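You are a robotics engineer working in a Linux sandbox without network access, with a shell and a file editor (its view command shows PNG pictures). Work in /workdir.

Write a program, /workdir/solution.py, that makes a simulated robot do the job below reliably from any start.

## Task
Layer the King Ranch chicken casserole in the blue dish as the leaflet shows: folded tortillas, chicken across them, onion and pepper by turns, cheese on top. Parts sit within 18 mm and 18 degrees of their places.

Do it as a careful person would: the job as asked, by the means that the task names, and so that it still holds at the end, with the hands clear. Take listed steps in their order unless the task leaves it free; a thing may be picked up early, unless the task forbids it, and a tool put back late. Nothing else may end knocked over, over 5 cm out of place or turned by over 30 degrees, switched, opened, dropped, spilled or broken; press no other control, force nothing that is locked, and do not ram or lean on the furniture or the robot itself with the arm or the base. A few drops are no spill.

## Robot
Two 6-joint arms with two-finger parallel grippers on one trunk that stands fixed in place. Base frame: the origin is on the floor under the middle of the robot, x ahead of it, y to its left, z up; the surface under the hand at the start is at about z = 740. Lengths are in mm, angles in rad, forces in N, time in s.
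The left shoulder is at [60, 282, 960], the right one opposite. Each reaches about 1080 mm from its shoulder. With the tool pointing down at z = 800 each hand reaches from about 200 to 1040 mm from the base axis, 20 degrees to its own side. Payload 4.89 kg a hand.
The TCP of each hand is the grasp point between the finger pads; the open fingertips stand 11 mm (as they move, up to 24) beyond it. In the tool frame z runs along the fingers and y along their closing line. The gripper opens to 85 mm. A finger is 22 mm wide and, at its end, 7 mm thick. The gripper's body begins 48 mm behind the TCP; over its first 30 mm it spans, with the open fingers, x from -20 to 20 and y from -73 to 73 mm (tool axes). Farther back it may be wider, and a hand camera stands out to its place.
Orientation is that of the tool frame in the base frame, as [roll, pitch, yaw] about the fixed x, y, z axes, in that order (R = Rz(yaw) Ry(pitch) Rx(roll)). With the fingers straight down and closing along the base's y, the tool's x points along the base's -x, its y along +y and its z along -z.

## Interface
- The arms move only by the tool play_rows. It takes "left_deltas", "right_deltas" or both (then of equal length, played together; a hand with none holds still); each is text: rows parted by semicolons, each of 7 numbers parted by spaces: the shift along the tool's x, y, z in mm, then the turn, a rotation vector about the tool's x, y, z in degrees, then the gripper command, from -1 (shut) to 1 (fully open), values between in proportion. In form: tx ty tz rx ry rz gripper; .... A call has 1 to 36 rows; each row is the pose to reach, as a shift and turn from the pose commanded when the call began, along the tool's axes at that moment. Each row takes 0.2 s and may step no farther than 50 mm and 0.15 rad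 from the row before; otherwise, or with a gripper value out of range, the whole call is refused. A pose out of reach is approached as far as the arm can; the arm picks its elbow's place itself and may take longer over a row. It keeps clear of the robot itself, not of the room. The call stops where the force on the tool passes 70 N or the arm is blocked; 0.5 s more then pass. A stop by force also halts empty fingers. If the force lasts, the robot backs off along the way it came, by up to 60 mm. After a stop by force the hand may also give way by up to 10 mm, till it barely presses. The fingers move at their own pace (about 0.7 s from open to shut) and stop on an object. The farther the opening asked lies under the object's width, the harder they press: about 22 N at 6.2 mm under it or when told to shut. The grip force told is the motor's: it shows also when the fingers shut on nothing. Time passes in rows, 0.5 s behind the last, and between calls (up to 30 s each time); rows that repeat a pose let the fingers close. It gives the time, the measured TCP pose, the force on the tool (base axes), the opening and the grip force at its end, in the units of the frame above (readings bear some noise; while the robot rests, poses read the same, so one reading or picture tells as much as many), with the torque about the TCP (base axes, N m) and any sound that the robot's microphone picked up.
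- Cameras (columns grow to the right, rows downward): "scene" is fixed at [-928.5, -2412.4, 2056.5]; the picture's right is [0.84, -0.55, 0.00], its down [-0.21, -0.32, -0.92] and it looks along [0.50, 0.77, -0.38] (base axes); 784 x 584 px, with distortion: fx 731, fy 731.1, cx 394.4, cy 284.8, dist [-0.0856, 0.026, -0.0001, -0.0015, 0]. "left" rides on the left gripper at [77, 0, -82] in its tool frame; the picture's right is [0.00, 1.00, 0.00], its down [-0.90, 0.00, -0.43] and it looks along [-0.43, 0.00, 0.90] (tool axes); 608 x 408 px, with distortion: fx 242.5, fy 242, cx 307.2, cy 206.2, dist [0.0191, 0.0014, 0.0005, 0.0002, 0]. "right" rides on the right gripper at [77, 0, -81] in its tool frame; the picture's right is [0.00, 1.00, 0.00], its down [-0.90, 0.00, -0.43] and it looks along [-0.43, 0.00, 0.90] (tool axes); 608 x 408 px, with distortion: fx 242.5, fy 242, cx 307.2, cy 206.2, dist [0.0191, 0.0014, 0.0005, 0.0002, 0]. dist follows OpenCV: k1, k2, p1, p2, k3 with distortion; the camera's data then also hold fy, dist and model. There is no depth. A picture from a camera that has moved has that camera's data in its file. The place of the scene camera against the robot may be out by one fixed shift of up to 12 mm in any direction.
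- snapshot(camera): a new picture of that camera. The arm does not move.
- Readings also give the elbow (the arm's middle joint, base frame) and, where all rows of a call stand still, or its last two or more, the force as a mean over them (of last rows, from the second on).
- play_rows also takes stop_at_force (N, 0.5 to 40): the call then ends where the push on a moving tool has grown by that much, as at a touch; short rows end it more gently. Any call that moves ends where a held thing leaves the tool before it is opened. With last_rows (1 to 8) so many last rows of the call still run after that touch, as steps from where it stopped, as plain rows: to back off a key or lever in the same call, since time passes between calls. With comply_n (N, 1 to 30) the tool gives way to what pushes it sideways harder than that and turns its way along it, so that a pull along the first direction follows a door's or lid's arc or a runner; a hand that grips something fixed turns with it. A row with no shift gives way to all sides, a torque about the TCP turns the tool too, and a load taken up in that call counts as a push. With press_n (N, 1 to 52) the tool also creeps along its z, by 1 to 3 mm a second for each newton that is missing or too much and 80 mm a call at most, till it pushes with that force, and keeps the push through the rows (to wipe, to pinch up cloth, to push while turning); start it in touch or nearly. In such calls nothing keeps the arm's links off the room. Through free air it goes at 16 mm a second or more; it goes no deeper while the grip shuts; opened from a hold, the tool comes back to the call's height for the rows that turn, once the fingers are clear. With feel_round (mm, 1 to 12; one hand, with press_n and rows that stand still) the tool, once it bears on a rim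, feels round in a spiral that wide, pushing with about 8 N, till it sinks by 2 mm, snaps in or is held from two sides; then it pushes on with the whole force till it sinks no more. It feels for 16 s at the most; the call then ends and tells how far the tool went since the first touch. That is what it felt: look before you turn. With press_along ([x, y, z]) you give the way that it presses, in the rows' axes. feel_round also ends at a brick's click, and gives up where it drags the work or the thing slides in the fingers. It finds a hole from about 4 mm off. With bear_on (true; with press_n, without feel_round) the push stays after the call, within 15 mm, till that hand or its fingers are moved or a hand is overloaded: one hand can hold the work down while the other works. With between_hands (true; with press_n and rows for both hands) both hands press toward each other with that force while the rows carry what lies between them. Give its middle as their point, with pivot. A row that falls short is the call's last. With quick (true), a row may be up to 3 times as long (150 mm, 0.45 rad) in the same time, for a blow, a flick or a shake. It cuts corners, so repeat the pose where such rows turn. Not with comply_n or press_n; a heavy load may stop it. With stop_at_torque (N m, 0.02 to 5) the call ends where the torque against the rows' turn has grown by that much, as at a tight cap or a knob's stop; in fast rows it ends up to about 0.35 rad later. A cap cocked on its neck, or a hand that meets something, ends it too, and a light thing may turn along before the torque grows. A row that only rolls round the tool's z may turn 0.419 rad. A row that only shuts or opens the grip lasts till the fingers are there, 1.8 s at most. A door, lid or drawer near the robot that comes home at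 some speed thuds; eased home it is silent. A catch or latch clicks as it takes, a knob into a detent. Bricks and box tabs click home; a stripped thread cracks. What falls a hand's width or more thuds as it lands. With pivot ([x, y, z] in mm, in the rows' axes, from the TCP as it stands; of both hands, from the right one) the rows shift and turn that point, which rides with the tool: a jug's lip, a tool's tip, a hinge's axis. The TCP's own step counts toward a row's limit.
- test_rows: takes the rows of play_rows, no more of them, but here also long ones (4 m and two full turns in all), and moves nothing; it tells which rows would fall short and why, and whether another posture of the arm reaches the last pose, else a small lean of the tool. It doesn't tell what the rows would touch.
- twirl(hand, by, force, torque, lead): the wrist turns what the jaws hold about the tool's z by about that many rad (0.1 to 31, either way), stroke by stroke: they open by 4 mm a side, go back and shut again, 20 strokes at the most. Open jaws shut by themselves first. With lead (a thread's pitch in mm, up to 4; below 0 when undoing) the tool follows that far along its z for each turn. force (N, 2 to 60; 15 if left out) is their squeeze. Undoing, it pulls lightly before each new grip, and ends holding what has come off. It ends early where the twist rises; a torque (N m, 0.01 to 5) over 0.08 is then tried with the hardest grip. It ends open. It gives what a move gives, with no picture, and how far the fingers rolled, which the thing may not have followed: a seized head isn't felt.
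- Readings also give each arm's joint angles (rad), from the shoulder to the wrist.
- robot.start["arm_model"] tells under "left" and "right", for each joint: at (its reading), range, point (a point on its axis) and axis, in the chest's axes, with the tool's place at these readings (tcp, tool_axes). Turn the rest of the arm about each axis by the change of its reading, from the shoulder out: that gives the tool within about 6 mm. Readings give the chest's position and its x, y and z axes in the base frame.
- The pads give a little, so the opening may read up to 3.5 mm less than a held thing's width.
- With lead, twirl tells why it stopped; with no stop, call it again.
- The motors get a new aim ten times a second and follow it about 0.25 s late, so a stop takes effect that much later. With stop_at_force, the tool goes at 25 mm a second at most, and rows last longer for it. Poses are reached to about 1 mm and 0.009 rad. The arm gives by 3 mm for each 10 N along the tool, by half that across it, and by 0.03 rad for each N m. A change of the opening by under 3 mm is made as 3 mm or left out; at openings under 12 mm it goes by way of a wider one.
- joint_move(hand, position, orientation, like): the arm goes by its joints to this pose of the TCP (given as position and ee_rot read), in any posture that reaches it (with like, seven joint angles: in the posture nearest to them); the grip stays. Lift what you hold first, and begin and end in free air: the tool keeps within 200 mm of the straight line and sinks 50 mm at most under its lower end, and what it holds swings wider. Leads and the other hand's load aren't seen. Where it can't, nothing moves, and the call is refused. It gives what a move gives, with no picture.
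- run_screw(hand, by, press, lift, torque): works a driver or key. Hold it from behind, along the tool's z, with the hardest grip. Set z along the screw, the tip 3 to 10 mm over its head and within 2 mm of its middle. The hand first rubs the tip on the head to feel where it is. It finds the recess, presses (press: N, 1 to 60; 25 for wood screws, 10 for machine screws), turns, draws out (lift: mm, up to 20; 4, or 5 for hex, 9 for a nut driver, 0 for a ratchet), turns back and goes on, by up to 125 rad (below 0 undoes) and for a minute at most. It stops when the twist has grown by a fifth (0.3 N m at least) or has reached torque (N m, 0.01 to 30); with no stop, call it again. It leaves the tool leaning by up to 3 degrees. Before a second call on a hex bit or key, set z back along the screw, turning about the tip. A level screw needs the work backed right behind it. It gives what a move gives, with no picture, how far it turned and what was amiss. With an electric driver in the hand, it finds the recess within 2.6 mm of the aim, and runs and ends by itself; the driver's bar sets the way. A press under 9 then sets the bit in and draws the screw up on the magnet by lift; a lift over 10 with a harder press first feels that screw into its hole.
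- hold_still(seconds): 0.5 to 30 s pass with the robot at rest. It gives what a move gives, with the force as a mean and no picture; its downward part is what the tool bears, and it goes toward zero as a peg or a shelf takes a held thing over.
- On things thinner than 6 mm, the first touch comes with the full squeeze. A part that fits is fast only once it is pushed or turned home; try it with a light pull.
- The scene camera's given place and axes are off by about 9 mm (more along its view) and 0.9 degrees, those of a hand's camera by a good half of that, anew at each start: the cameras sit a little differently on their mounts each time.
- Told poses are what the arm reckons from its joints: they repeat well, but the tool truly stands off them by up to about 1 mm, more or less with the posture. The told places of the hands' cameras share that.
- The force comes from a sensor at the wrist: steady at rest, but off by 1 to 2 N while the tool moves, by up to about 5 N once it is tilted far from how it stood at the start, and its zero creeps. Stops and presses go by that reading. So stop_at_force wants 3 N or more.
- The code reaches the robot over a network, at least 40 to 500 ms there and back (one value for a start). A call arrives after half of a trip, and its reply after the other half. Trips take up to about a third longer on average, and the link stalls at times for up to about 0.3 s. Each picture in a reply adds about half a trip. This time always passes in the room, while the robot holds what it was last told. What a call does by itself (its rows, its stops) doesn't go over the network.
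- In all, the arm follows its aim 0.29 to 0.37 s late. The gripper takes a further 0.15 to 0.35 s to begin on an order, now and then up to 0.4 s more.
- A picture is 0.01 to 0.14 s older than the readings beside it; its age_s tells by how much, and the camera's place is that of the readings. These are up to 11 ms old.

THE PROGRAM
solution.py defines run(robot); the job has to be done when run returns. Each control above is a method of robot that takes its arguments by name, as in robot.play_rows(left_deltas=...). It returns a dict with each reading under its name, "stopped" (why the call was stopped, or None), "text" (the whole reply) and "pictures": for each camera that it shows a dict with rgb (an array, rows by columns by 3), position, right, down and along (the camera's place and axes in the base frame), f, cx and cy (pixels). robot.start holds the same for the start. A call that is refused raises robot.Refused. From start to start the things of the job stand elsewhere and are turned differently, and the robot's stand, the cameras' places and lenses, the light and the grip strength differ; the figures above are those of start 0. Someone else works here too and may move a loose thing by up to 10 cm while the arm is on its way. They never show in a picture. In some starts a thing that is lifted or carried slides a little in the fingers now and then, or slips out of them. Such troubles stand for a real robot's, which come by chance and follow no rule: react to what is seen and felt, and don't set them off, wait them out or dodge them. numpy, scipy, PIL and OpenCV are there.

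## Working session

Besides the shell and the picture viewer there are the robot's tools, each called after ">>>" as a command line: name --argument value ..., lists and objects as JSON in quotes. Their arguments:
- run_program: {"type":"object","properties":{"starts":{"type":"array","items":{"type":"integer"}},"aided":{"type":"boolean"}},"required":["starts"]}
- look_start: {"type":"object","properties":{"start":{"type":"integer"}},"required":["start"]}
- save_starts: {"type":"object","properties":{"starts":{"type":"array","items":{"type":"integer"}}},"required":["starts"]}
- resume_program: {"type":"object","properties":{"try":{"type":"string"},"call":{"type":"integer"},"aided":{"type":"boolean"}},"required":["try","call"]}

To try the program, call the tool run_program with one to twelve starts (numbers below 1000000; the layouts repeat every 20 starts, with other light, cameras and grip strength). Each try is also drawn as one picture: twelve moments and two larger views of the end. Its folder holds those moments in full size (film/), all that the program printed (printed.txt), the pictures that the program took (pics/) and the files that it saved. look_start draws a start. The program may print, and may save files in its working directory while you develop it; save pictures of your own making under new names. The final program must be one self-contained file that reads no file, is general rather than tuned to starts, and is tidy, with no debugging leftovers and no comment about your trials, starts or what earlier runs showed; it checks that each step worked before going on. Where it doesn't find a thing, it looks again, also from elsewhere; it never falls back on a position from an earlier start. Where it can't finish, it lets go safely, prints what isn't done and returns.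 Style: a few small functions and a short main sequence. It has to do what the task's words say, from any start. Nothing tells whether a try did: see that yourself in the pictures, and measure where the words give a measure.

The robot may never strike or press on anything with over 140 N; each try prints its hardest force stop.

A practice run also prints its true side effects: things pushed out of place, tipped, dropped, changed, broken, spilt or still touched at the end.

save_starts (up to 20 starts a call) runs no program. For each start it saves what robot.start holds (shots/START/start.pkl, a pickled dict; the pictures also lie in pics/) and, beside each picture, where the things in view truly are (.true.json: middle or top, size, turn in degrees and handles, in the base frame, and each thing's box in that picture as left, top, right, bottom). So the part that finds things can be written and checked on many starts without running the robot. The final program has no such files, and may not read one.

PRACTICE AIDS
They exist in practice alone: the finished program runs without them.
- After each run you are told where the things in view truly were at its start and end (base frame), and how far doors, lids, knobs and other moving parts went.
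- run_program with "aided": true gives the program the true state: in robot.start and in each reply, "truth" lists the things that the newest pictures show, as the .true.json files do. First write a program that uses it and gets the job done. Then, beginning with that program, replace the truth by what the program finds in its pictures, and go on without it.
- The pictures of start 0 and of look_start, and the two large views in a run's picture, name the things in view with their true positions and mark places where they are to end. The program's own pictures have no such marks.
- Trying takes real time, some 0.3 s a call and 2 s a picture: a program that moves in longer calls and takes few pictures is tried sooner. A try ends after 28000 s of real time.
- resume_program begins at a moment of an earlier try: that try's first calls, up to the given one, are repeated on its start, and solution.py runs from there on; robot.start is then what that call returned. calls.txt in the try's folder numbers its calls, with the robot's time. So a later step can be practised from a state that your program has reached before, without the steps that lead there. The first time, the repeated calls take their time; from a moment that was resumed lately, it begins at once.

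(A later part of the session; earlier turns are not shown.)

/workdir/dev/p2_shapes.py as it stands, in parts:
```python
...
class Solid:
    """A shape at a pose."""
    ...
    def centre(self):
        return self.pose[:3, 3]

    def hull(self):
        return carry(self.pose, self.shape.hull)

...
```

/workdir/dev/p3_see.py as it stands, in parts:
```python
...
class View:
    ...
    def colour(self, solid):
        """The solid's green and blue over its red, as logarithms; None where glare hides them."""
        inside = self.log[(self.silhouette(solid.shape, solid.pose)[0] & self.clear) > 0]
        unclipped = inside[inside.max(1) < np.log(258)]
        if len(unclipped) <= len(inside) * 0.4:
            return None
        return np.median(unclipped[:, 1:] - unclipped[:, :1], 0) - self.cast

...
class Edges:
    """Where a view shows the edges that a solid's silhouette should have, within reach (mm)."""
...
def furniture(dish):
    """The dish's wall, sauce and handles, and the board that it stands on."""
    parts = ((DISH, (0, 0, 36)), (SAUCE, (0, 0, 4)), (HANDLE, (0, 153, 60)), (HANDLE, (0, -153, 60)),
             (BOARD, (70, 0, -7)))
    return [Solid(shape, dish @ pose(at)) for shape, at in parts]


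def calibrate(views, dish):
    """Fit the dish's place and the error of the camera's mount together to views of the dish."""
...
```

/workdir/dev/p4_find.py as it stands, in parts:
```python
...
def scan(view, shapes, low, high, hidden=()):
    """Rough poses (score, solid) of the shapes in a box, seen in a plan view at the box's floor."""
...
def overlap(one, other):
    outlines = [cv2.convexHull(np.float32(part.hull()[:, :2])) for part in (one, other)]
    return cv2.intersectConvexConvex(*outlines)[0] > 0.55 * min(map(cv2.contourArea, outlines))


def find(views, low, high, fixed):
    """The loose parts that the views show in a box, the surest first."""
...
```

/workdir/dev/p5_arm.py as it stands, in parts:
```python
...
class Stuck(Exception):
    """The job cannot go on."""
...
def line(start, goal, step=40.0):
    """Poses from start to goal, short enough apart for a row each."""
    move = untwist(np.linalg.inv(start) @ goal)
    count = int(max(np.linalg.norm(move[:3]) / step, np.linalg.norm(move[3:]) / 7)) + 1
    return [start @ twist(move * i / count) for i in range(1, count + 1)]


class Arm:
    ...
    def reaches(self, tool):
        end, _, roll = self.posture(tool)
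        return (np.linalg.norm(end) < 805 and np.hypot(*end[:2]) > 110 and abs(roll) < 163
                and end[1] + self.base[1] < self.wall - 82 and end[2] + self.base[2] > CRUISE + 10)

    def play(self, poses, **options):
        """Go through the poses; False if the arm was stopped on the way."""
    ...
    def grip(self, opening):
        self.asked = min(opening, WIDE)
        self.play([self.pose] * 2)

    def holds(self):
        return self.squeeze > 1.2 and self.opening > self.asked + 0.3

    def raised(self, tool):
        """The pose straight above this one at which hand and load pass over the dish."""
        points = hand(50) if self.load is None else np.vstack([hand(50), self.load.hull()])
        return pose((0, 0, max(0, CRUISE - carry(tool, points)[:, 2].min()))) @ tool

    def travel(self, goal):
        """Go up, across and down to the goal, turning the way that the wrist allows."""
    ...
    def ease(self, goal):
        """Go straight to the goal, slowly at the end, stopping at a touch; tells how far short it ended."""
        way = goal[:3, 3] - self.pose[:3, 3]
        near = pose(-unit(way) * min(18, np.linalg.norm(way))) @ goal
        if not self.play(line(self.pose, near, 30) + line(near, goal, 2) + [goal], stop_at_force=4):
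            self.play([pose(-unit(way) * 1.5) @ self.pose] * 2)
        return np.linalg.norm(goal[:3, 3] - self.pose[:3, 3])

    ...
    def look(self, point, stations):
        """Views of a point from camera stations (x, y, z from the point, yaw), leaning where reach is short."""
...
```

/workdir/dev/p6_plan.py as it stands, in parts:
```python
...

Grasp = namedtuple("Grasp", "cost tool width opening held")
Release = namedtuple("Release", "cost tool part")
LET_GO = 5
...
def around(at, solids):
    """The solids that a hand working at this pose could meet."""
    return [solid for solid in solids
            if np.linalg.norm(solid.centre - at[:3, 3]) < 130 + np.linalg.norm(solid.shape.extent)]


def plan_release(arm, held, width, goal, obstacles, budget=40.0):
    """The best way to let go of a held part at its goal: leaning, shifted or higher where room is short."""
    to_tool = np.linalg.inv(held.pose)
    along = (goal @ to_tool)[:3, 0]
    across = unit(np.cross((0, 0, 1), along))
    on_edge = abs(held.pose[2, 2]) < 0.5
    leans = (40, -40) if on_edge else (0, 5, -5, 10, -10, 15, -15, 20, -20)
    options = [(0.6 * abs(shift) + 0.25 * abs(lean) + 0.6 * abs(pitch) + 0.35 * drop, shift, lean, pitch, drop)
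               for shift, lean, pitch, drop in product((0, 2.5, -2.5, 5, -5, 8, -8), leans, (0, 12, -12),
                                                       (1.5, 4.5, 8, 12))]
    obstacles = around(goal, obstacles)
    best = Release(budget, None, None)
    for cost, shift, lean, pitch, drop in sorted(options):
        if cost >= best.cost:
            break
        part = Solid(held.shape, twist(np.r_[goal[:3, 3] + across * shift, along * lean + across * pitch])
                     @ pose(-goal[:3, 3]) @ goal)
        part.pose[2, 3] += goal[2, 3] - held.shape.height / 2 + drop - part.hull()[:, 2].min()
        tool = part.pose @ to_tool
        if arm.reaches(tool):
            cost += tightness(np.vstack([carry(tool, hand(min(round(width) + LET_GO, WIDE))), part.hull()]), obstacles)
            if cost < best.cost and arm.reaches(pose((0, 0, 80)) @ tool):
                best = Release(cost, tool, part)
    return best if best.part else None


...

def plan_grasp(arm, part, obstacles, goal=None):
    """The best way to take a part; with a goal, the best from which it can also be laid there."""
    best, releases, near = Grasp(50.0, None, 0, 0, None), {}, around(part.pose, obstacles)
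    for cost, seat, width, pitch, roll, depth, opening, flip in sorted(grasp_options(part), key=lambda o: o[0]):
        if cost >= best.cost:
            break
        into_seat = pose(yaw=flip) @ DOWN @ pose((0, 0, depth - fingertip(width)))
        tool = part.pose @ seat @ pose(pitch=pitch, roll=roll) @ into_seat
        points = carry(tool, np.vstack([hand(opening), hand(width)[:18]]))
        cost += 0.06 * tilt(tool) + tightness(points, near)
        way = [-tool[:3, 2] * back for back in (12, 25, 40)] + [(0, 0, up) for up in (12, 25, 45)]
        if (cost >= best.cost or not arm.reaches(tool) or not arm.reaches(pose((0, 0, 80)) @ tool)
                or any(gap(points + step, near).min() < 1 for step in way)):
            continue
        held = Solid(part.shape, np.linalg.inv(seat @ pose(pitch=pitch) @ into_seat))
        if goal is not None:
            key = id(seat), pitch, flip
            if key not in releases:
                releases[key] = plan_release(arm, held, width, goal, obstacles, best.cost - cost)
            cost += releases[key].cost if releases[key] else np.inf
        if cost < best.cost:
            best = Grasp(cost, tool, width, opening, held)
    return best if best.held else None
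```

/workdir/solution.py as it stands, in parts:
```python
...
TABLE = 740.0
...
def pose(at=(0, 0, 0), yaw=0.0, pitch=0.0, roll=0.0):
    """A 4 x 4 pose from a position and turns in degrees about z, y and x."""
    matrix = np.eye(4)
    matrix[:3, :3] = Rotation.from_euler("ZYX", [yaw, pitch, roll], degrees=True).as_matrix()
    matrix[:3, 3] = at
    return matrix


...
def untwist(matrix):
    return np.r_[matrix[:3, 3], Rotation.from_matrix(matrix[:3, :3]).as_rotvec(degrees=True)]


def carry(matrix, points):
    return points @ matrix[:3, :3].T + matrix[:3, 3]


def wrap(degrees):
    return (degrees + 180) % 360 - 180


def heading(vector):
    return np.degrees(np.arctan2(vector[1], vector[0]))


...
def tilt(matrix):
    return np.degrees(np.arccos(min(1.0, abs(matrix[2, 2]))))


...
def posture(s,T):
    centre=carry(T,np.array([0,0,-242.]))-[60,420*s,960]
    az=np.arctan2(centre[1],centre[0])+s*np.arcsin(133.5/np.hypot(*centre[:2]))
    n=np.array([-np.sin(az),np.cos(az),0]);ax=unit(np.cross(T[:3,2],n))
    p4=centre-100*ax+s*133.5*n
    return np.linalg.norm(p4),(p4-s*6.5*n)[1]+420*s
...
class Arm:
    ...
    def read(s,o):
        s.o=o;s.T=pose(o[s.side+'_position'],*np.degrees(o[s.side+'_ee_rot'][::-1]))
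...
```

```bash
cd /workdir/dev; python - <<'E'
s=open('p6_plan.py').read()
s=s.replace('Grasp = namedtuple("Grasp", "cost tool width opening held")','Grasp = namedtuple("Grasp", "cost tool width opening held goal")')
s=s.replace('def plan_grasp(arm, part, obstacles, goal=None):\n    """The best way to take a part; with a goal, the best from which it can also be laid there."""','def plan_grasp(arm, part, obstacles, goals=(), budget=45.0):\n    """The best way to take a part; with goals, the best from which it can also be laid at one of them."""')
s=s.replace("Grasp(50.0, None, 0, 0, None)","Grasp(budget, None, 0, 0, None, None)")
a=s.index("        if goal is not None:");b=s.index("    return best if best.held")
s=s[:a]+'''        for goal in goals:
            key = id(seat), pitch, flip, id(goal)
            if key not in releases:
                releases[key] = plan_release(arm, held, width, goal, obstacles, best.cost - cost)
            if releases[key] and cost + releases[key].cost < best.cost:
                best = Grasp(cost + releases[key].cost, tool, width, opening, held, goal)
        if not goals:
            best = Grasp(cost, tool, width, opening, held, None)
'''+s[b:]
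s=s.replace("        if arm.reaches(tool):\n            cost += tightness","        if arm.reaches(tool):\n            cost += tightness")
s=s.replace("    obstacles = around(goal, obstacles)\n","    obstacles = around(goal, obstacles)\n    if not on_edge and abs(arm.posture(goal @ to_tool)[2]) > 165:\n        return None\n")
open('p6_plan.py','w').write(s)
E
cat > p7_work.py <<'E'


# ---------------------------------------------------------------- the work

CLOSE = ((-35, 60, 195, 0), (-35, -60, 195, 0), (-105, 0, 195, 0))
HIGH = ((-70, 0, 330, 0),)
ROUND_DISH = ((-50, 0, 310, 0), (-75, -35, 350, 80), (-75, 35, 350, -80))
INTO_DISH = ((-50, 55, 225, 0), (-50, -55, 225, 0))
BOARD_TO_WALL = 630
SQUEEZE = 4.0


def turns(place):
    """The poses in which a part fills a place: chicken and cheese may lie either way round."""
    return [place.pose, place.pose @ pose(yaw=180)] if place.shape in (CHICKEN, CHEESE) else [place.pose]


def miss(part, place):
    """How far a part is from a place: the larger of millimetres and degrees."""
    if part.shape is not place.shape:
        return np.inf
    errors = [untwist(np.linalg.inv(at) @ part.pose) for at in turns(place)]
    return min(max(np.linalg.norm(error[:3]), np.linalg.norm(error[3:])) for error in errors)


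class Kitchen:
    """The robot's arms and what is known of the things on the table."""

    def __init__(self, robot):
        self.arms = Arm(robot, "right"), Arm(robot, "left")
        self.busy = self.arms[1]
        self.dish, self.fixed, self.parts, self.done, self.mishaps = None, [], [], [], []

    def use(self, arm):
        """Make room for this arm."""
        if arm is not self.busy:
            self.busy.travel(self.busy.rest)
        self.busy = arm
        return arm

    def find_dish(self):
        for x, y in product((630, 430, 830), (40, -260, 300)):
            arm = self.use(self.arms[y > 100])
            for view in arm.look((x, y, TABLE), ((-85, 0, 420, 0),)):
                rim = TABLE + BOARD.height + DISH.height
                for _, guess in scan(view, [DISH], (250, -600, rim), (1100, 700, rim))[:3]:
                    dish, sure = fit(Solid(DISH, guess.pose @ pose((0, 0, -DISH.height / 2))), [view], [],
                                     (30, 30, 10, 1, 1, 10), (20, 14, 9, 6, 4))
                    if sure > 0.5:
                        return pose((*dish.centre[:2], rim - DISH.height), wrap(2 * heading(dish.pose[:3, 0])) / 2)
        raise Stuck("the blue dish was not found")

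    def sweep(self, arm, xs, ys):
        return [view for x in xs for y in (ys if x == xs[0] else ys[::-1])
                for view in arm.look(carry(self.dish, np.array([x, arm.sign * y, 8.0])), HIGH)]

    def get_ready(self):
        """Find the dish, true up both cameras on it, and find the leaflet and the parts."""
        self.dish, seen = self.find_dish(), []
        self.arms[1].wall = self.dish[1, 3] + BOARD_TO_WALL
        for arm in self.arms:
            views = self.use(arm).look(self.dish[:3, 3], ROUND_DISH) + self.sweep(arm, (190, -40), (0, 300))
            dish, arm.correction, sure = calibrate(views, self.dish)
            if sure < 0.7:
                raise Stuck(f"the {arm.side} camera does not show the dish clearly")
            if not seen:
                self.dish, self.fixed = dish, furniture(dish)
            arm.bias = dish[:3, 3] - self.dish[:3, 3]
            arm.pose[:3, 3] -= arm.bias
            for view in views:
                view.pose = pose(-arm.bias) @ view.told @ arm.correction
            arm.cast = views[0].colour(self.fixed[1])
            for view in views:
                view.cast = arm.cast
            seen += views
        self.fixed.append(find_leaflet(seen, self.dish))
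        self.note(seen, self.dish[:3, 3], 600)

    def note(self, views, middle, radius):
        """Bring the list of loose parts up to date with what the views show round a point."""
        x, y, z = self.dish[:3, 3] + (0, 0, 9)
        low = np.r_[np.maximum(middle[:2] - radius, (x - 300, y - 600)), z]
        high = np.r_[np.minimum(middle[:2] + radius, (x + 380, y + 600)), z]
        found = [part for part in find(views, low, high, self.fixed) if not self.in_dish(part)]

        def gone(old):
            searched = np.all((old.centre > low + 60)[:2] & (old.centre < high - 60)[:2]) and not self.in_dish(old)
            return (any(overlap(old, part) for part in found)
                    or searched and any(Edges(view, old, 3, self.fixed[:1]).share > 0.85 for view in views))

        self.parts = [old for old in self.parts if not gone(old)] + found
        return found

    def in_dish(self, part):
        return np.all(np.abs(carry(np.linalg.inv(self.dish), part.centre)[:2]) < DISH.extent[:2])

    def obstacles(self, without=None):
        return self.fixed + self.done + [part for part in self.parts if part is not without]

    def search(self, again):
        """Look over the whole table afresh, from other places each time."""
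        for arm in sorted(self.arms, key=lambda arm: arm is not self.busy):
            xs, ys = ((200, -100), (40, 330)) if again % 2 else ((260, 60, -160), (140, 430))
            self.note(self.sweep(self.use(arm), xs, ys), self.dish[:3, 3], 600)

    def plan(self, parts, arms, place):
        """The best (part, arm, grasp) for a place; failing that, one by which to lay a part down better."""
        pairs = [(part, arm) for part in parts for arm in arms
                 if arm.sign * (part.centre[1] - self.dish[1, 3]) > -150]
        for goals in (turns(place), ()):
            best, budget = None, 45.0
            for part, arm in pairs:
                extra = 3 * (arm is not self.busy) + 3 * sum(np.linalg.norm(part.centre - at) < 30 for at in self.mishaps)
                if not goals or tilt(part.pose) < 55:
                    grasp = plan_grasp(arm, part, self.obstacles(part), goals, budget - extra)
                    if grasp:
                        best, budget = (part, arm, grasp), grasp.cost + extra
            if best:
                return best
        return None

    def examine(self, arm, part):
        """The part as it is seen from close by; None if it is no longer there."""
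        views = self.use(arm).look(part.centre, CLOSE)
        found = [new for new in self.note(views, part.centre, 190)
                 if new.shape is part.shape and np.linalg.norm(new.centre - part.centre) < 35]
        if not found:
            self.note(arm.look(part.centre, HIGH), part.centre, 300)
        return found[0] if found else None

    def pick(self, arm, part, grasp):
        """Take the part and lift it; False if that did not work."""
        above = grasp.tool @ pose((0, 0, -40))
        arm.asked = grasp.opening
        if not arm.travel(above):
            return False
        seen, sure = fit(part, [arm.snapshot()], self.fixed[:1], (10, 10, 1, 1, 1, 10))
        self.last = sure, miss(seen, part)
        if sure < 0.5 or miss(seen, part) > 4:
            return False
        if arm.ease(grasp.tool) < 4.5:
            arm.grip(grasp.width - SQUEEZE)
        if not arm.holds():
            arm.grip(grasp.opening)
            arm.play(line(arm.pose, above, 15))
            return False
        self.parts.remove(part)
        arm.load = Solid(part.shape, np.linalg.inv(arm.pose) @ grasp.tool @ grasp.held.pose)
        return arm.play(line(arm.pose, pose((0, 0, 25)) @ arm.pose, 9)) and arm.holds()

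    def spare_places(self, shape, near, yaw):
        """Free places on the board, the best first, each with the part turned every way."""
        grid = np.array([(x, y, 7 + shape.height / 2) for x in range(-130, 140, 10) for y in range(-340, 350, 10)])
        spots = carry(self.fixed[4].pose, grid)
        things = np.vstack([solid.hull() for solid in self.fixed[:1] + self.fixed[5:] + self.parts])
        room = cKDTree(things[:, :2]).query(spots[:, :2])[0] * (self.fixed[1].gap(spots * (1, 1, 0) + (0, 0, self.fixed[1].centre[2])) > 0)
        worth = np.minimum(room, shape.extent[0] + 35) - 0.05 * np.linalg.norm(spots - near, axis=1)
        return [pose(spot, yaw + turn) for spot in spots[np.argsort(-worth)[:60:12]]
                for turn in (0, 180, 45, -45, 90, -90, 135, -135)]

    def put(self, arm, width, goals):
        """Lay the load at the first goal that there is a way to; the part as laid, or None."""
        for goal in goals:
            release = plan_release(arm, arm.load, width, goal, self.obstacles())
            if not release:
                continue
            if not arm.travel(arm.raised(release.tool)) or not arm.holds():
                return None
            self.hover = arm.snapshot()
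            short = arm.ease(release.tool)
            if not arm.holds():
                return None
            if short < 12:
                part = Solid(arm.load.shape, goal.copy())
                part.pose[:2, 3] = release.part.centre[:2]
                self.let_go(arm, width)
                return part
            arm.travel(arm.raised(arm.pose))
        return None

    def let_go(self, arm, width):
        arm.grip(round(width) + LET_GO)
        arm.load = None
        arm.play(line(arm.pose, pose((0, 0, 20)) @ arm.pose, 7) + line(pose((0, 0, 20)) @ arm.pose, arm.raised(arm.pose)))

    def inspect(self, arm):
        arm.look(self.dish[:3, 3] + (0, 0, 20), INTO_DISH)

    def bring(self, place, spare):
        """One try at bringing one of the spare parts to its place."""
        choice = self.plan(spare, self.arms, place)
        if not choice:
            return False
        part = self.examine(choice[1], choice[0])
        choice = part and self.plan([part], [choice[1]], place)
        if not choice:
            return True
        part, arm, grasp = choice
        if self.pick(arm, part, grasp):
            goals = [] if grasp.goal is None else [grasp.goal]
            laid = self.put(arm, grasp.width, goals + self.spare_places(part.shape, part.centre, heading(place.pose[:3, 0])))
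            if laid:
                self.parts.append(laid)
                if self.in_dish(laid):
                    self.inspect(arm)
                return True
        self.mishaps.append(part.centre)
        if arm.load:
            arm.load = None
            self.note(arm.look(arm.pose[:3, 3] * (1, 1, 0) + (0, 0, 763), HIGH), arm.pose[:3, 3], 300)
        return True

    def lay(self, height, layer):
        """Fill the places of one layer."""
        places = [Solid(shape, self.dish @ pose((x, y, height + shape.height / 2), yaw)) for shape, x, y, yaw in layer]
        for again in range(2 * len(places) + 6):
            placed = [part for part in self.parts if any(miss(part, place) < 13 for place in places)]
            empty = [place for place in places if not any(miss(part, place) < 13 for part in placed)]
            if not empty:
                self.done += placed
                self.parts = [part for part in self.parts if part not in placed]
                return
            spare = [part for part in self.parts if part.shape is empty[0].shape and part not in placed]
            if not self.bring(empty[0], spare):
                self.search(again)
        raise Stuck(f"no {empty[0].shape.name} could be brought to its place")

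    def finish(self):
        self.busy.travel(self.busy.rest)


def run(robot):
    kitchen = Kitchen(robot)
    try:
        kitchen.get_ready()
        for height, layer in RECIPE:
            kitchen.lay(height, layer)
    except Stuck as trouble:
        print(f"The casserole is not finished: {trouble}.")
    kitchen.finish()
E
cat >> p4_find.py <<'E'


def find_leaflet(views, dish):
    """The leaflet that leans behind the board."""
    guesses = [dish @ pose((275, y, -12), pitch=-60) @ pose((148.5, 0, -40)) for y in (0, -100, 100)]
    fits = [fit(Solid(LEAFLET, at), views, [], (30, 60, 20, 0.1, 0.1, 0.1), (60, 50, 40, 25, 15, 8, 5)) for at in guesses]
    return max(fits, key=lambda result: result[1])[0]
E
cat > debug.py <<'E'


# ---- development harness
import pickle, time, traceback, io
from PIL import Image
LOG=[];STATE={'tag':'','truth':None,'t':0}
np.set_printoptions(precision=1,suppress=True,linewidth=200)
KIND={'folded tortilla':TORTILLA,'chicken piece':CHICKEN,'half onion slice':ONION,'green pepper strip':GREEN_PEPPER,'red pepper strip':RED_PEPPER,'cheese slice':CHEESE}
def P(so): return None if so is None else '%s@%s y%.0f t%.0f'%(so.shape.name,so.centre-STATE.get('D',0),heading(so.pose[:3,0]),tilt(so.pose))
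def ser(parts): return [(p.shape.name,p.pose.copy()) for p in parts]
class Proxy:
    def __init__(s,r): s.r=r;s.start=r.start;s.Refused=r.Refused;s.n=0
    def play_rows(s,**k):
        o=s.r.play_rows(**k);s.n+=1;STATE['t']=o['time_s'];STATE['n']=s.n
        side='left' if 'left_deltas' in k else 'right'
        if o['stopped']: print('   STOP',s.n,STATE['tag'],o['stopped'],o[side+'_position'],o[side+'_wrist_force'],o[side+'_gripper_width'],o[side+'_gripper_force'])
        return o
    def snapshot(s,**k):
        o=s.r.snapshot(**k);s.n+=1;STATE['truth']=o.get('truth');return o
def wrapm(cls,name,after):
    f=getattr(cls,name)
    def g(self,*a,**k):
        old=STATE['tag']
        if cls is Kitchen: STATE['tag']=name
        t0=time.process_time()
        try: r=f(self,*a,**k)
        finally: STATE['tag']=old
        STATE['cpu']=time.process_time()-t0
        after(self,r,*a,**k);return r
    setattr(cls,name,g)
def snap(arm,v):
    K=STATE['K'];pic=dict(v.picture)
    LOG.append(dict(tag=STATE['tag'],n=STATE.get('n'),side=arm.side,pic=pic,T=arm.pose.copy(),w=arm.opening,corr=arm.correction,cast=arm.cast,bias=arm.bias,truth=STATE['truth'],dish=K.dish,
        load=arm.load and ser([arm.load])[0],parts=ser(K.parts),done=ser(K.done),leaflet=K.fixed[5].pose if len(K.fixed)>5 else None))
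def terr(so):
    T=[t for t in STATE['truth'] or [] if KIND.get(t['name']) is so.shape]
    if not T: return ''
    t=min(T,key=lambda t:np.linalg.norm(so.centre-t['centre']));return 'err %s tilt %s'%(so.centre-t['centre'],t['tilt'])
def ready(K,r):
    STATE['D']=K.dish[:3,3]*(1,1,0);print('dish',untwist(K.dish),'bias',K.arms[1].bias,'leaflet',K.fixed[5].centre,'parts',len(K.parts),[sum(p.shape is f for p in K.parts) for f in FOODS],'cpu %.0f'%STATE['cpu'])
wrapm(Arm,'snapshot',snap)
wrapm(Arm,'grip',lambda a,r,w:print('   grip %.1f -> %.1f %.1fN'%(w,a.opening,a.squeeze)))
wrapm(Arm,'ease',lambda a,r,g:r>1.5 and print('   ease short %.1f'%r))
wrapm(Arm,'travel',lambda a,r,g:r or print('   TRAVEL failed',a.side,g[:3,3],a.pose[:3,3],a.posture(g)))
wrapm(Kitchen,'get_ready',ready)
wrapm(Kitchen,'plan',lambda K,r,parts,arms,place:(len(arms)==1 or not r) and print('  plan',P(place),'->',r and '%s cost %.1f open %d tilt %.0f held %s %s'%(r[1].side,r[2].cost,r[2].opening,tilt(r[2].tool),r[2].held.centre,'REGRASP' if r[2].goal is None else ''),'cpu %.0f'%STATE['cpu']))
wrapm(Kitchen,'examine',lambda K,r,arm,part:print('#%d t=%.0f examine'%(STATE['n'],STATE['t']),P(r) if r else 'GONE '+P(part),r and '%.2f'%r.sure,r and terr(r)))
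wrapm(Kitchen,'pick',lambda K,r,*a:print('  pick',r,'last %.2f %.1f'%getattr(K,'last',(0,0))))
wrapm(Kitchen,'put',lambda K,r,*a:print('  put',P(r)))
wrapm(Kitchen,'search',lambda K,r,*a:print('  SEARCH',[sum(p.shape is f for p in K.parts) for f in FOODS]))
def insp(K,r,*a):
    T=[t for t in STATE['truth'] or [] if t['name'] in KIND and np.all(np.abs(np.array(t['centre'])-STATE['D'])[:2]<(95,145))]
    if T and K.parts:
        T=[t for t in T if KIND[t['name']] in [p.shape for p in K.parts if K.in_dish(p)]]
        print('  truth',' | '.join('%s %d %d %d y%d t%d'%(t['name'][:3],*np.rint(np.array(t['centre'])-STATE['D']),t['yaw'],t['tilt']) for t in T))
wrapm(Kitchen,'inspect',insp)
wrapm(Kitchen,'__init__',lambda K,r,robot:STATE.update(K=K))
_run=run
def run(robot):
    try: _run(Proxy(robot))
    except Exception: print(traceback.format_exc())
    print('END t=%.0f cpu=%.0f'%(STATE['t'],time.process_time()))
    pickle.dump(LOG,open('log.pkl','wb'))
E
cat > build.sh <<'E'
#!/bin/bash
cd /workdir/dev; cat p[0-9]_*.py > ../solution.py; [ "$1" = clean ] || cat debug.py >> ../solution.py; python -c "import ast;ast.parse(open('../solution.py').read())"; wc -l ../solution.py
E
chmod +x build.sh; ./build.sh; cd /workdir; python -c "import solution"
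```

```text
1019 ../solution.py
```

>>> run_program --starts '[0,2,7]' --aided true

```text
start 0: the program ran to its end; ended at 872 s after 375 calls; force stops 0; side effects: none; picture: runs/010_start0/film.png
truly, at the start (base frame, mm): folded tortilla middle [565.0, 295.0, 761.0], turned -90.0 degrees; folded tortilla middle [565.0, 375.0, 761.0], turned -90.0 degrees; folded tortilla middle [735.0, 295.0, 761.0], turned -90.0 degrees; folded tortilla middle [776.0, 383.0, 761.0], turned 89.0 degrees; chicken piece middle [437.0, -189.0, 749.0], turned 81.0 degrees; chicken piece middle [610.0, -186.0, 763.0], turned -90.0 degrees; chicken piece middle [690.0, -186.0, 763.0], turned -90.0 degrees; chicken piece middle [770.0, -186.0, 763.0], turned -90.0 degrees; half onion slice middle [532.0, -233.0, 761.0], turned 170.0 degrees; half onion slice middle [650.0, -298.0, 761.0], turned -90.0 degrees; half onion slice middle [840.0, -224.0, 757.0], turned 10.0 degrees; green pepper strip middle [564.0, 487.0, 758.0], turned -169.0 degrees; red pepper strip middle [793.0, 493.0, 757.0], turned -52.0 degrees; cheese slice middle [805.0, 185.0, 759.0], turned 30.0 degrees; cheese slice middle [763.0, 74.0, 759.0], turned 180.0 degrees; cheese slice middle [803.0, -53.0, 759.0], turned 107.0 degrees
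truly, at the end (base frame, mm): folded tortilla middle [580.0, 37.0, 769.0], turned -90.0 degrees; folded tortilla middle [580.0, 161.0, 769.0], turned -90.0 degrees; folded tortilla middle [580.0, -24.0, 769.0], turned -91.0 degrees; folded tortilla middle [578.0, 102.0, 769.0], turned -90.0 degrees; chicken piece middle [546.0, 7.0, 785.0], turned 90.0 degrees; chicken piece middle [614.0, 132.0, 785.0], turned -91.0 degrees; chicken piece middle [546.0, 132.0, 785.0], turned -90.0 degrees; chicken piece middle [617.0, 6.0, 785.0], turned -88.0 degrees; half onion slice middle [581.0, 161.0, 801.0], turned -90.0 degrees; half onion slice middle [581.0, -19.0, 801.0], turned -91.0 degrees; half onion slice middle [579.0, 70.0, 801.0], turned -90.0 degrees; green pepper strip middle [578.0, 118.0, 801.0], turned -93.0 degrees; red pepper strip middle [581.0, 23.0, 801.0], turned -87.0 degrees; cheese slice middle [579.0, 71.0, 813.0], turned 90.0 degrees; cheese slice middle [580.0, -18.0, 813.0], turned -90.0 degrees; cheese slice middle [580.0, 157.0, 813.0], turned 90.0 degrees
 grip 5.0 -> 9.1 13.8N
  pick True last 0.92 1.7
   grip 14.0 -> 13.7 0.2N
  put green pepper@[  0.1  49.  801. ] y-0 t0
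  truth hal 1 91 801 y-90 t0 | gre -2 48 801 y-93 t0
#256 t=605 examine onion@[  69.1 -367.3  762.2] y0 t7 0.95 err [-0.9  0.5  1.2] tilt 0
  plan onion@[ -0.1 -98.  801. ] y-0 t0 -> right cost 6.9 open 58 tilt 2 held [-0.   0.  17.6]  cpu 0
   grip 40.0 -> 42.7 7.2N
  pick True last 0.95 0.4
   grip 49.0 -> 49.2 0.0N
  put onion@[ -0.1 -90.  801. ] y-0 t0
  truth hal 1 91 801 y-90 t0 | hal 1 -89 801 y-91 t0 | gre -2 48 801 y-93 t0
#277 t=651 examine red pepper@[212.6 423.2 755.4] y35 t19 0.89 err [-0.3 -0.  -1.6] tilt 18
  plan red pepper@[ -0.1 -49.  801. ] y-0 t0 -> left cost 10.6 open 23 tilt 9 held [-34.4  18.5  20. ]  cpu 1
   grip 5.0 -> 9.6 13.5N
  pick True last 0.93 1.2
   grip 14.0 -> 13.7 0.0N
  put red pepper@[  1.3 -46.9 801. ] y-0 t0
  truth hal 1 91 801 y-90 t0 | hal 1 -89 801 y-91 t0 | gre -2 48 801 y-93 t0 | red 1 -47 801 y-87 t0
#298 t=698 examine onion@[ 259.  -293.5  754.5] y98 t28 1.00 err [-1.   0.3 -2.5] tilt 29
  plan onion@[  0.   0. 801.] y-0 t0 -> right cost 7.9 open 58 tilt 18 held [-0.   0.  19.6]  cpu 0
   grip 40.0 -> 43.9 9.5N
  pick True last 1.00 0.2
   grip 49.0 -> 48.7 0.1N
  put onion@[  0.   0. 801.] y-0 t0
  truth hal 1 91 801 y-90 t0 | hal 1 -89 801 y-91 t0 | hal -1 0 801 y-90 t0 | gre -2 48 801 y-93 t0 | red 1 -47 801 y-87 t0
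#318 t=742 examine cheese@[ 222.2 -122.5  758.5] y107 t0 1.00 err [-0.8  0.3 -0.5] tilt 0
  plan cheese@[  0.1  88.  813. ] y90 t0 -> right cost 0.5 open 64 tilt 0 held [-0.   0.  18.6]  cpu 0
   grip 46.0 -> 49.7 10.3N
  pick True last 0.99 1.5
   grip 55.0 -> 55.2 0.2N
  put cheese@[  0.1  88.  813. ] y90 t0
  truth che 0 87 813 y90 t0
#338 t=787 examine cheese@[182.7   4.3 758.2] y-0 t0 1.01 err [-0.3  0.1 -0.8] tilt 0
  plan cheese@[ -0.1 -88.  813. ] y90 t0 -> right cost 0.5 open 64 tilt 0 held [-0.   0.  18.6]  cpu 0
   grip 46.0 -> 49.7 9.6N
  pick True last 0.99 0.4
   grip 55.0 -> 55.2 0.1N
  put cheese@[ -0.1 -88.  813. ] y90 t0
  truth che 0 -88 813 y-90 t0 | che 0 87 813 y90 t0
#359 t=835 examine cheese@[224.8 115.1 757.3] y30 t0 0.98 err [-0.2 -0.1 -1.7] tilt 0
  plan cheese@[  0.   0. 813.] y90 t0 -> left cost 1.9 open 64 tilt 0 held [-0.   0.  20.6]  cpu 0
   grip 46.0 -> 49.7 10.6N
  pick True last 0.97 0.4
   grip 55.0 -> 55.2 0.2N
  put cheese@[  0.   0. 813.] y90 t0
  truth che -1 1 813 y90 t0 | che 0 -88 813 y-90 t0 | che 0 87 813 y90 t0
END t=872 cpu=73

start 2: the program ran to its end; ended at 844 s after 359 calls; force stops 0; side effects: none; picture: runs/010_start2/film.png
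truly, at the start (base frame, mm): folded tortilla middle [565.0, 245.0, 761.0], turned -90.0 degrees; folded tortilla middle [565.0, 325.0, 761.0], turned -90.0 degrees; folded tortilla middle [735.0, 245.0, 761.0], turned -90.0 degrees; folded tortilla middle [774.0, 399.0, 761.0], turned -177.0 degrees; chicken piece middle [493.0, -265.0, 763.0], turned -10.0 degrees; chicken piece middle [610.0, -236.0, 763.0], turned -90.0 degrees; chicken piece middle [690.0, -236.0, 763.0], turned -90.0 degrees; chicken piece middle [770.0, -236.0, 763.0], turned -90.0 degrees; half onion slice middle [462.0, -397.0, 756.0], turned -137.0 degrees; half onion slice middle [635.0, -375.0, 761.0], turned 69.0 degrees; half onion slice middle [826.0, -385.0, 761.0], turned -72.0 degrees; green pepper strip middle [531.0, 387.0, 761.0], turned 107.0 degrees; red pepper strip middle [650.0, 406.0, 761.0], turned -128.0 degrees; cheese slice middle [787.0, 141.0, 759.0], turned 83.0 degrees; cheese slice middle [806.0, 34.0, 759.0], turned -114.0 degrees; cheese slice middle [745.0, -111.0, 759.0], turned 126.0 degrees
truly, at the end (base frame, mm): folded tortilla middle [581.0, -12.0, 769.0], turned -90.0 degrees; folded tortilla middle [580.0, 112.0, 769.0], turned -89.0 degrees; folded tortilla middle [580.0, -74.0, 769.0], turned -90.0 degrees; folded tortilla middle [580.0, 51.0, 769.0], turned -90.0 degrees; chicken piece middle [546.0, -43.0, 785.0], turned -90.0 degrees; chicken piece middle [615.0, -43.0, 785.0], turned -89.0 degrees; chicken piece middle [545.0, 81.0, 785.0], turned -90.0 degrees; chicken piece middle [615.0, 83.0, 785.0], turned -88.0 degrees; half onion slice middle [580.0, 20.0, 801.0], turned -90.0 degrees; half onion slice middle [579.0, 109.0, 801.0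], turned -90.0 degrees; half onion slice middle [581.0, -71.0, 801.0], turned -89.0 degrees; green pepper strip middle [580.0, 67.0, 801.0], turned -90.0 degrees; red pepper strip middle [580.0, -32.0, 801.0], turned -91.0 degrees; cheese slice middle [580.0, 20.0, 813.0], turned 90.0 degrees; cheese slice middle [580.0, -68.0, 813.0], turned -90.0 degrees; cheese slice middle [580.0, 107.0, 813.0], turned 90.0 degrees
ilt 0 held [-0. -8. 20.]  cpu 0
   grip 5.0 -> 8.9 23.3N
  pick True last 0.94 0.4
   grip 14.0 -> 13.9 0.1N
  put green pepper@[  0.  49. 801.] y-0 t0
  truth hal 0 89 801 y-90 t0 | gre 1 47 801 y-90 t0
#240 t=579 examine onion@[ 245.7 -404.8  759.6] y18 t0 0.99 err [-0.8  0.3 -1.4] tilt 0
  plan onion@[ -0. -98. 801.] y-0 t0 -> right cost 6.7 open 58 tilt 0 held [-0.   0.  19.6]  cpu 0
   grip 40.0 -> 42.7 7.7N
  pick True last 0.99 0.5
   grip 49.0 -> 49.2 0.0N
  put onion@[ -0.1 -90.  801. ] y-0 t0
  truth hal 0 89 801 y-90 t0 | hal 2 -91 801 y-89 t0 | gre 1 47 801 y-90 t0
#261 t=625 examine red pepper@[ 70.1 385.8 760.2] y-38 t0 0.92 err [-0.4 -0.1 -0.8] tilt 0
  plan red pepper@[ -0. -49. 801.] y-0 t0 -> left cost 5.3 open 23 tilt 0 held [-0.  8. 20.]  cpu 0
   grip 5.0 -> 9.1 21.6N
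  pick True last 0.92 1.1
   grip 14.0 -> 13.9 0.0N
  put red pepper@[ -0. -49. 801.] y-0 t0
  truth hal 0 89 801 y-90 t0 | hal 2 -91 801 y-89 t0 | gre 1 47 801 y-90 t0 | red 1 -52 801 y-91 t0
#282 t=672 examine onion@[-117.9 -416.3  754.5] y-49 t28 0.96 err [-0.5  0.8 -1.5] tilt 28
  plan onion@[  0.   0. 801.] y-0 t0 -> right cost 7.3 open 58 tilt 18 held [-0.   0.  19.6]  cpu 0
   grip 40.0 -> 43.7 12.4N
  pick True last 0.99 0.8
   grip 49.0 -> 49.7 0.0N
  put onion@[  0.   0. 801.] y-0 t0
  truth hal 1 0 801 y-90 t0 | hal 0 89 801 y-90 t0 | hal 2 -91 801 y-89 t0 | gre 1 47 801 y-90 t0 | red 1 -52 801 y-91 t0
#302 t=713 examine cheese@[ 164.8 -130.9  758. ] y126 t0 0.97 err [-0.7  0.2 -1. ] tilt 0
  plan cheese@[  0.  88. 813.] y90 t0 -> right cost 0.5 open 64 tilt 0 held [-0.   0.  18.6]  cpu 0
   grip 46.0 -> 49.7 12.9N
  pick True last 0.97 0.7
   grip 55.0 -> 54.7 0.1N
  put cheese@[  0.  88. 813.] y90 t0
  truth che 1 87 813 y90 t0
#322 t=757 examine cheese@[225.9  14.1 758.1] y66 t0 0.95 err [-0.7  0.2 -0.9] tilt 0
  plan cheese@[ -0. -88. 813.] y90 t0 -> right cost 0.5 open 64 tilt 0 held [-0.   0.  18.6]  cpu 0
   grip 46.0 -> 49.7 13.1N
  pick True last 0.98 0.5
   grip 55.0 -> 54.7 0.2N
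  put cheese@[ -0. -88. 813.] y90 t0
  truth che 1 -88 813 y-90 t0 | che 1 87 813 y90 t0
#343 t=804 examine cheese@[206.8 120.9 758.2] y82 t0 0.98 err [-0.8  0.  -0.8] tilt 0
  plan cheese@[  0.   0. 813.] y90 t0 -> left cost 0.5 open 64 tilt 0 held [-0.   0.  18.6]  cpu 0
   grip 46.0 -> 49.7 12.9N
  pick True last 0.97 1.1
   grip 55.0 -> 54.7 0.0N
  put cheese@[  0.   0. 813.] y90 t0
  truth che 1 0 813 y90 t0 | che 1 -88 813 y-90 t0 | che 1 87 813 y90 t0
END t=843 cpu=71

start 7: the program ran to its end; ended at 747 s after 366 calls; force stops 0; side effects: none; picture: runs/010_start7/film.png
truly, at the start (base frame, mm): folded tortilla middle [494.0, 192.0, 757.0], turned 104.0 degrees; folded tortilla middle [615.0, 275.0, 761.0], turned -90.0 degrees; folded tortilla middle [785.0, 195.0, 761.0], turned -90.0 degrees; folded tortilla middle [785.0, 275.0, 761.0], turned -90.0 degrees; chicken piece middle [580.0, -286.0, 763.0], turned -90.0 degrees; chicken piece middle [660.0, -286.0, 763.0], turned -90.0 degrees; chicken piece middle [729.0, -270.0, 763.0], turned 91.0 degrees; chicken piece middle [854.0, -303.0, 763.0], turned 149.0 degrees; half onion slice middle [589.0, -456.0, 755.0], turned -67.0 degrees; half onion slice middle [700.0, -398.0, 761.0], turned -90.0 degrees; half onion slice middle [834.0, -395.0, 761.0], turned 83.0 degrees; green pepper strip middle [562.0, 342.0, 761.0], turned -68.0 degrees; red pepper strip middle [689.0, 356.0, 761.0], turned 125.0 degrees; cheese slice middle [813.0, 71.0, 759.0], turned -123.0 degrees; cheese slice middle [785.0, -24.0, 759.0], turned -159.0 degrees; cheese slice middle [836.0, -184.0, 759.0], turned 131.0 degrees
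truly, at the end (base frame, mm): folded tortilla middle [629.0, -61.0, 769.0], turned -90.0 degrees; folded tortilla middle [631.0, 64.0, 769.0], turned -89.0 degrees; folded tortilla middle [630.0, 5.0, 769.0], turned -90.0 degrees; folded tortilla middle [630.0, -119.0, 769.0], turned -91.0 degrees; chicken piece middle [597.0, 32.0, 785.0], turned -90.0 degrees; chicken piece middle [666.0, -93.0, 785.0], turned -91.0 degrees; chicken piece middle [596.0, -92.0, 785.0], turned 90.0 degrees; chicken piece middle [666.0, 32.0, 785.0], turned 89.0 degrees; half onion slice middle [630.0, -30.0, 801.0], turned -90.0 degrees; half onion slice middle [630.0, -120.0, 801.0], turned -90.0 degrees; half onion slice middle [632.0, 58.0, 801.0], turned -90.0 degrees; green pepper strip middle [630.0, 19.0, 801.0], turned -89.0 degrees; red pepper strip middle [629.0, -80.0, 801.0], turned -90.0 degrees; cheese slice middle [631.0, -118.0, 813.0], turned -90.0 degrees; cheese slice middle [631.0, -31.0, 813.0], turned -90.0 degrees; cheese slice middle [631.0, 58.0, 813.0], turned 90.0 degrees
grip 5.0 -> 9.2 14.2N
  pick True last 0.97 0.6
   grip 14.0 -> 13.7 0.0N
  put green pepper@[  0.1  49.  801. ] y-0 t0
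  truth hal 1 88 801 y-90 t0 | gre -1 49 801 y-89 t0
#248 t=525 examine onion@[  69.7 -367.6  760.2] y0 t0 1.02 err [ 0.5  0.2 -0.8] tilt 0
  plan onion@[ -0.2 -98.  801. ] y-0 t0 -> right cost 5.3 open 58 tilt 0 held [-0.   0.  17.6]  cpu 0
   grip 40.0 -> 42.8 8.6N
  pick True last 1.00 0.5
   grip 49.0 -> 49.1 0.0N
  put onion@[ -0.1 -90.  801. ] y-0 t0
  truth hal -1 -90 801 y-90 t0 | hal 1 88 801 y-90 t0 | gre -1 49 801 y-89 t0
#269 t=562 examine red pepper@[ 58.9 385.5 760.6] y-145 t0 0.99 err [ 0.8 -0.7 -0.4] tilt 0
  plan red pepper@[ -0.1 -49.  801. ] y-0 t0 -> left cost 5.3 open 23 tilt 0 held [-0.  8. 20.]  cpu 0
   grip 5.0 -> 9.2 19.7N
  pick True last 0.91 1.8
   grip 14.0 -> 14.4 0.1N
  put red pepper@[ -0.1 -49.  801. ] y-0 t0
  truth hal -1 -90 801 y-90 t0 | hal 1 88 801 y-90 t0 | gre -1 49 801 y-89 t0 | red -2 -50 801 y-90 t0
#290 t=608 examine onion@[ -41.  -425.1  753.2] y20 t22 1.00 err [ 0.9  0.7 -1.8] tilt 22
  plan onion@[  0.   0. 801.] y-0 t0 -> right cost 6.6 open 58 tilt 17 held [ 6.   0.  19.6]  cpu 0
   grip 40.0 -> 43.6 8.8N
  pick True last 1.00 0.8
   grip 49.0 -> 49.7 0.0N
  put onion@[  0.  -0. 801.] y-0 t0
  truth hal -1 0 801 y-90 t0 | hal -1 -90 801 y-90 t0 | hal 1 88 801 y-90 t0 | gre -1 49 801 y-89 t0 | red -2 -50 801 y-90 t0
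#310 t=642 examine cheese@[ 205.7 -153.9  758.6] y131 t0 1.02 err [ 0.5 -0.  -0.4] tilt 0
  plan cheese@[  0.1  88.  813. ] y90 t0 -> right cost 0.5 open 64 tilt 0 held [-0.   0.  18.6]  cpu 0
   grip 46.0 -> 49.7 12.5N
  pick True last 0.99 1.1
   grip 55.0 -> 55.2 0.1N
  put cheese@[  0.1  88.  813. ] y90 t0
  truth che 0 88 813 y90 t0
#330 t=680 examine cheese@[182.9 101.4 758.9] y58 t0 1.01 err [ 0.8  0.2 -0.1] tilt 0
  plan cheese@[ -0.1 -88.  813. ] y90 t0 -> right cost 0.5 open 64 tilt 0 held [-0.   0.  18.6]  cpu 0
   grip 46.0 -> 49.7 12.1N
  pick True last 0.99 0.8
   grip 55.0 -> 54.9 0.1N
  put cheese@[ -0.1 -88.  813. ] y90 t0
  truth che 0 -88 813 y-90 t0 | che 0 88 813 y90 t0
#350 t=716 examine cheese@[155.    6.2 758.8] y21 t0 1.01 err [ 0.9  0.  -0.2] tilt 0
  plan cheese@[  0.   0. 813.] y90 t0 -> right cost 0.5 open 64 tilt 0 held [-0.   0.  18.6]  cpu 0
   grip 46.0 -> 49.7 12.5N
  pick True last 0.98 0.5
   grip 55.0 -> 54.9 0.0N
  put cheese@[  0.   0. 813.] y90 t0
  truth che 0 -88 813 y-90 t0 | che 0 -1 813 y-90 t0 | che 0 88 813 y90 t0
END t=747 cpu=78
```

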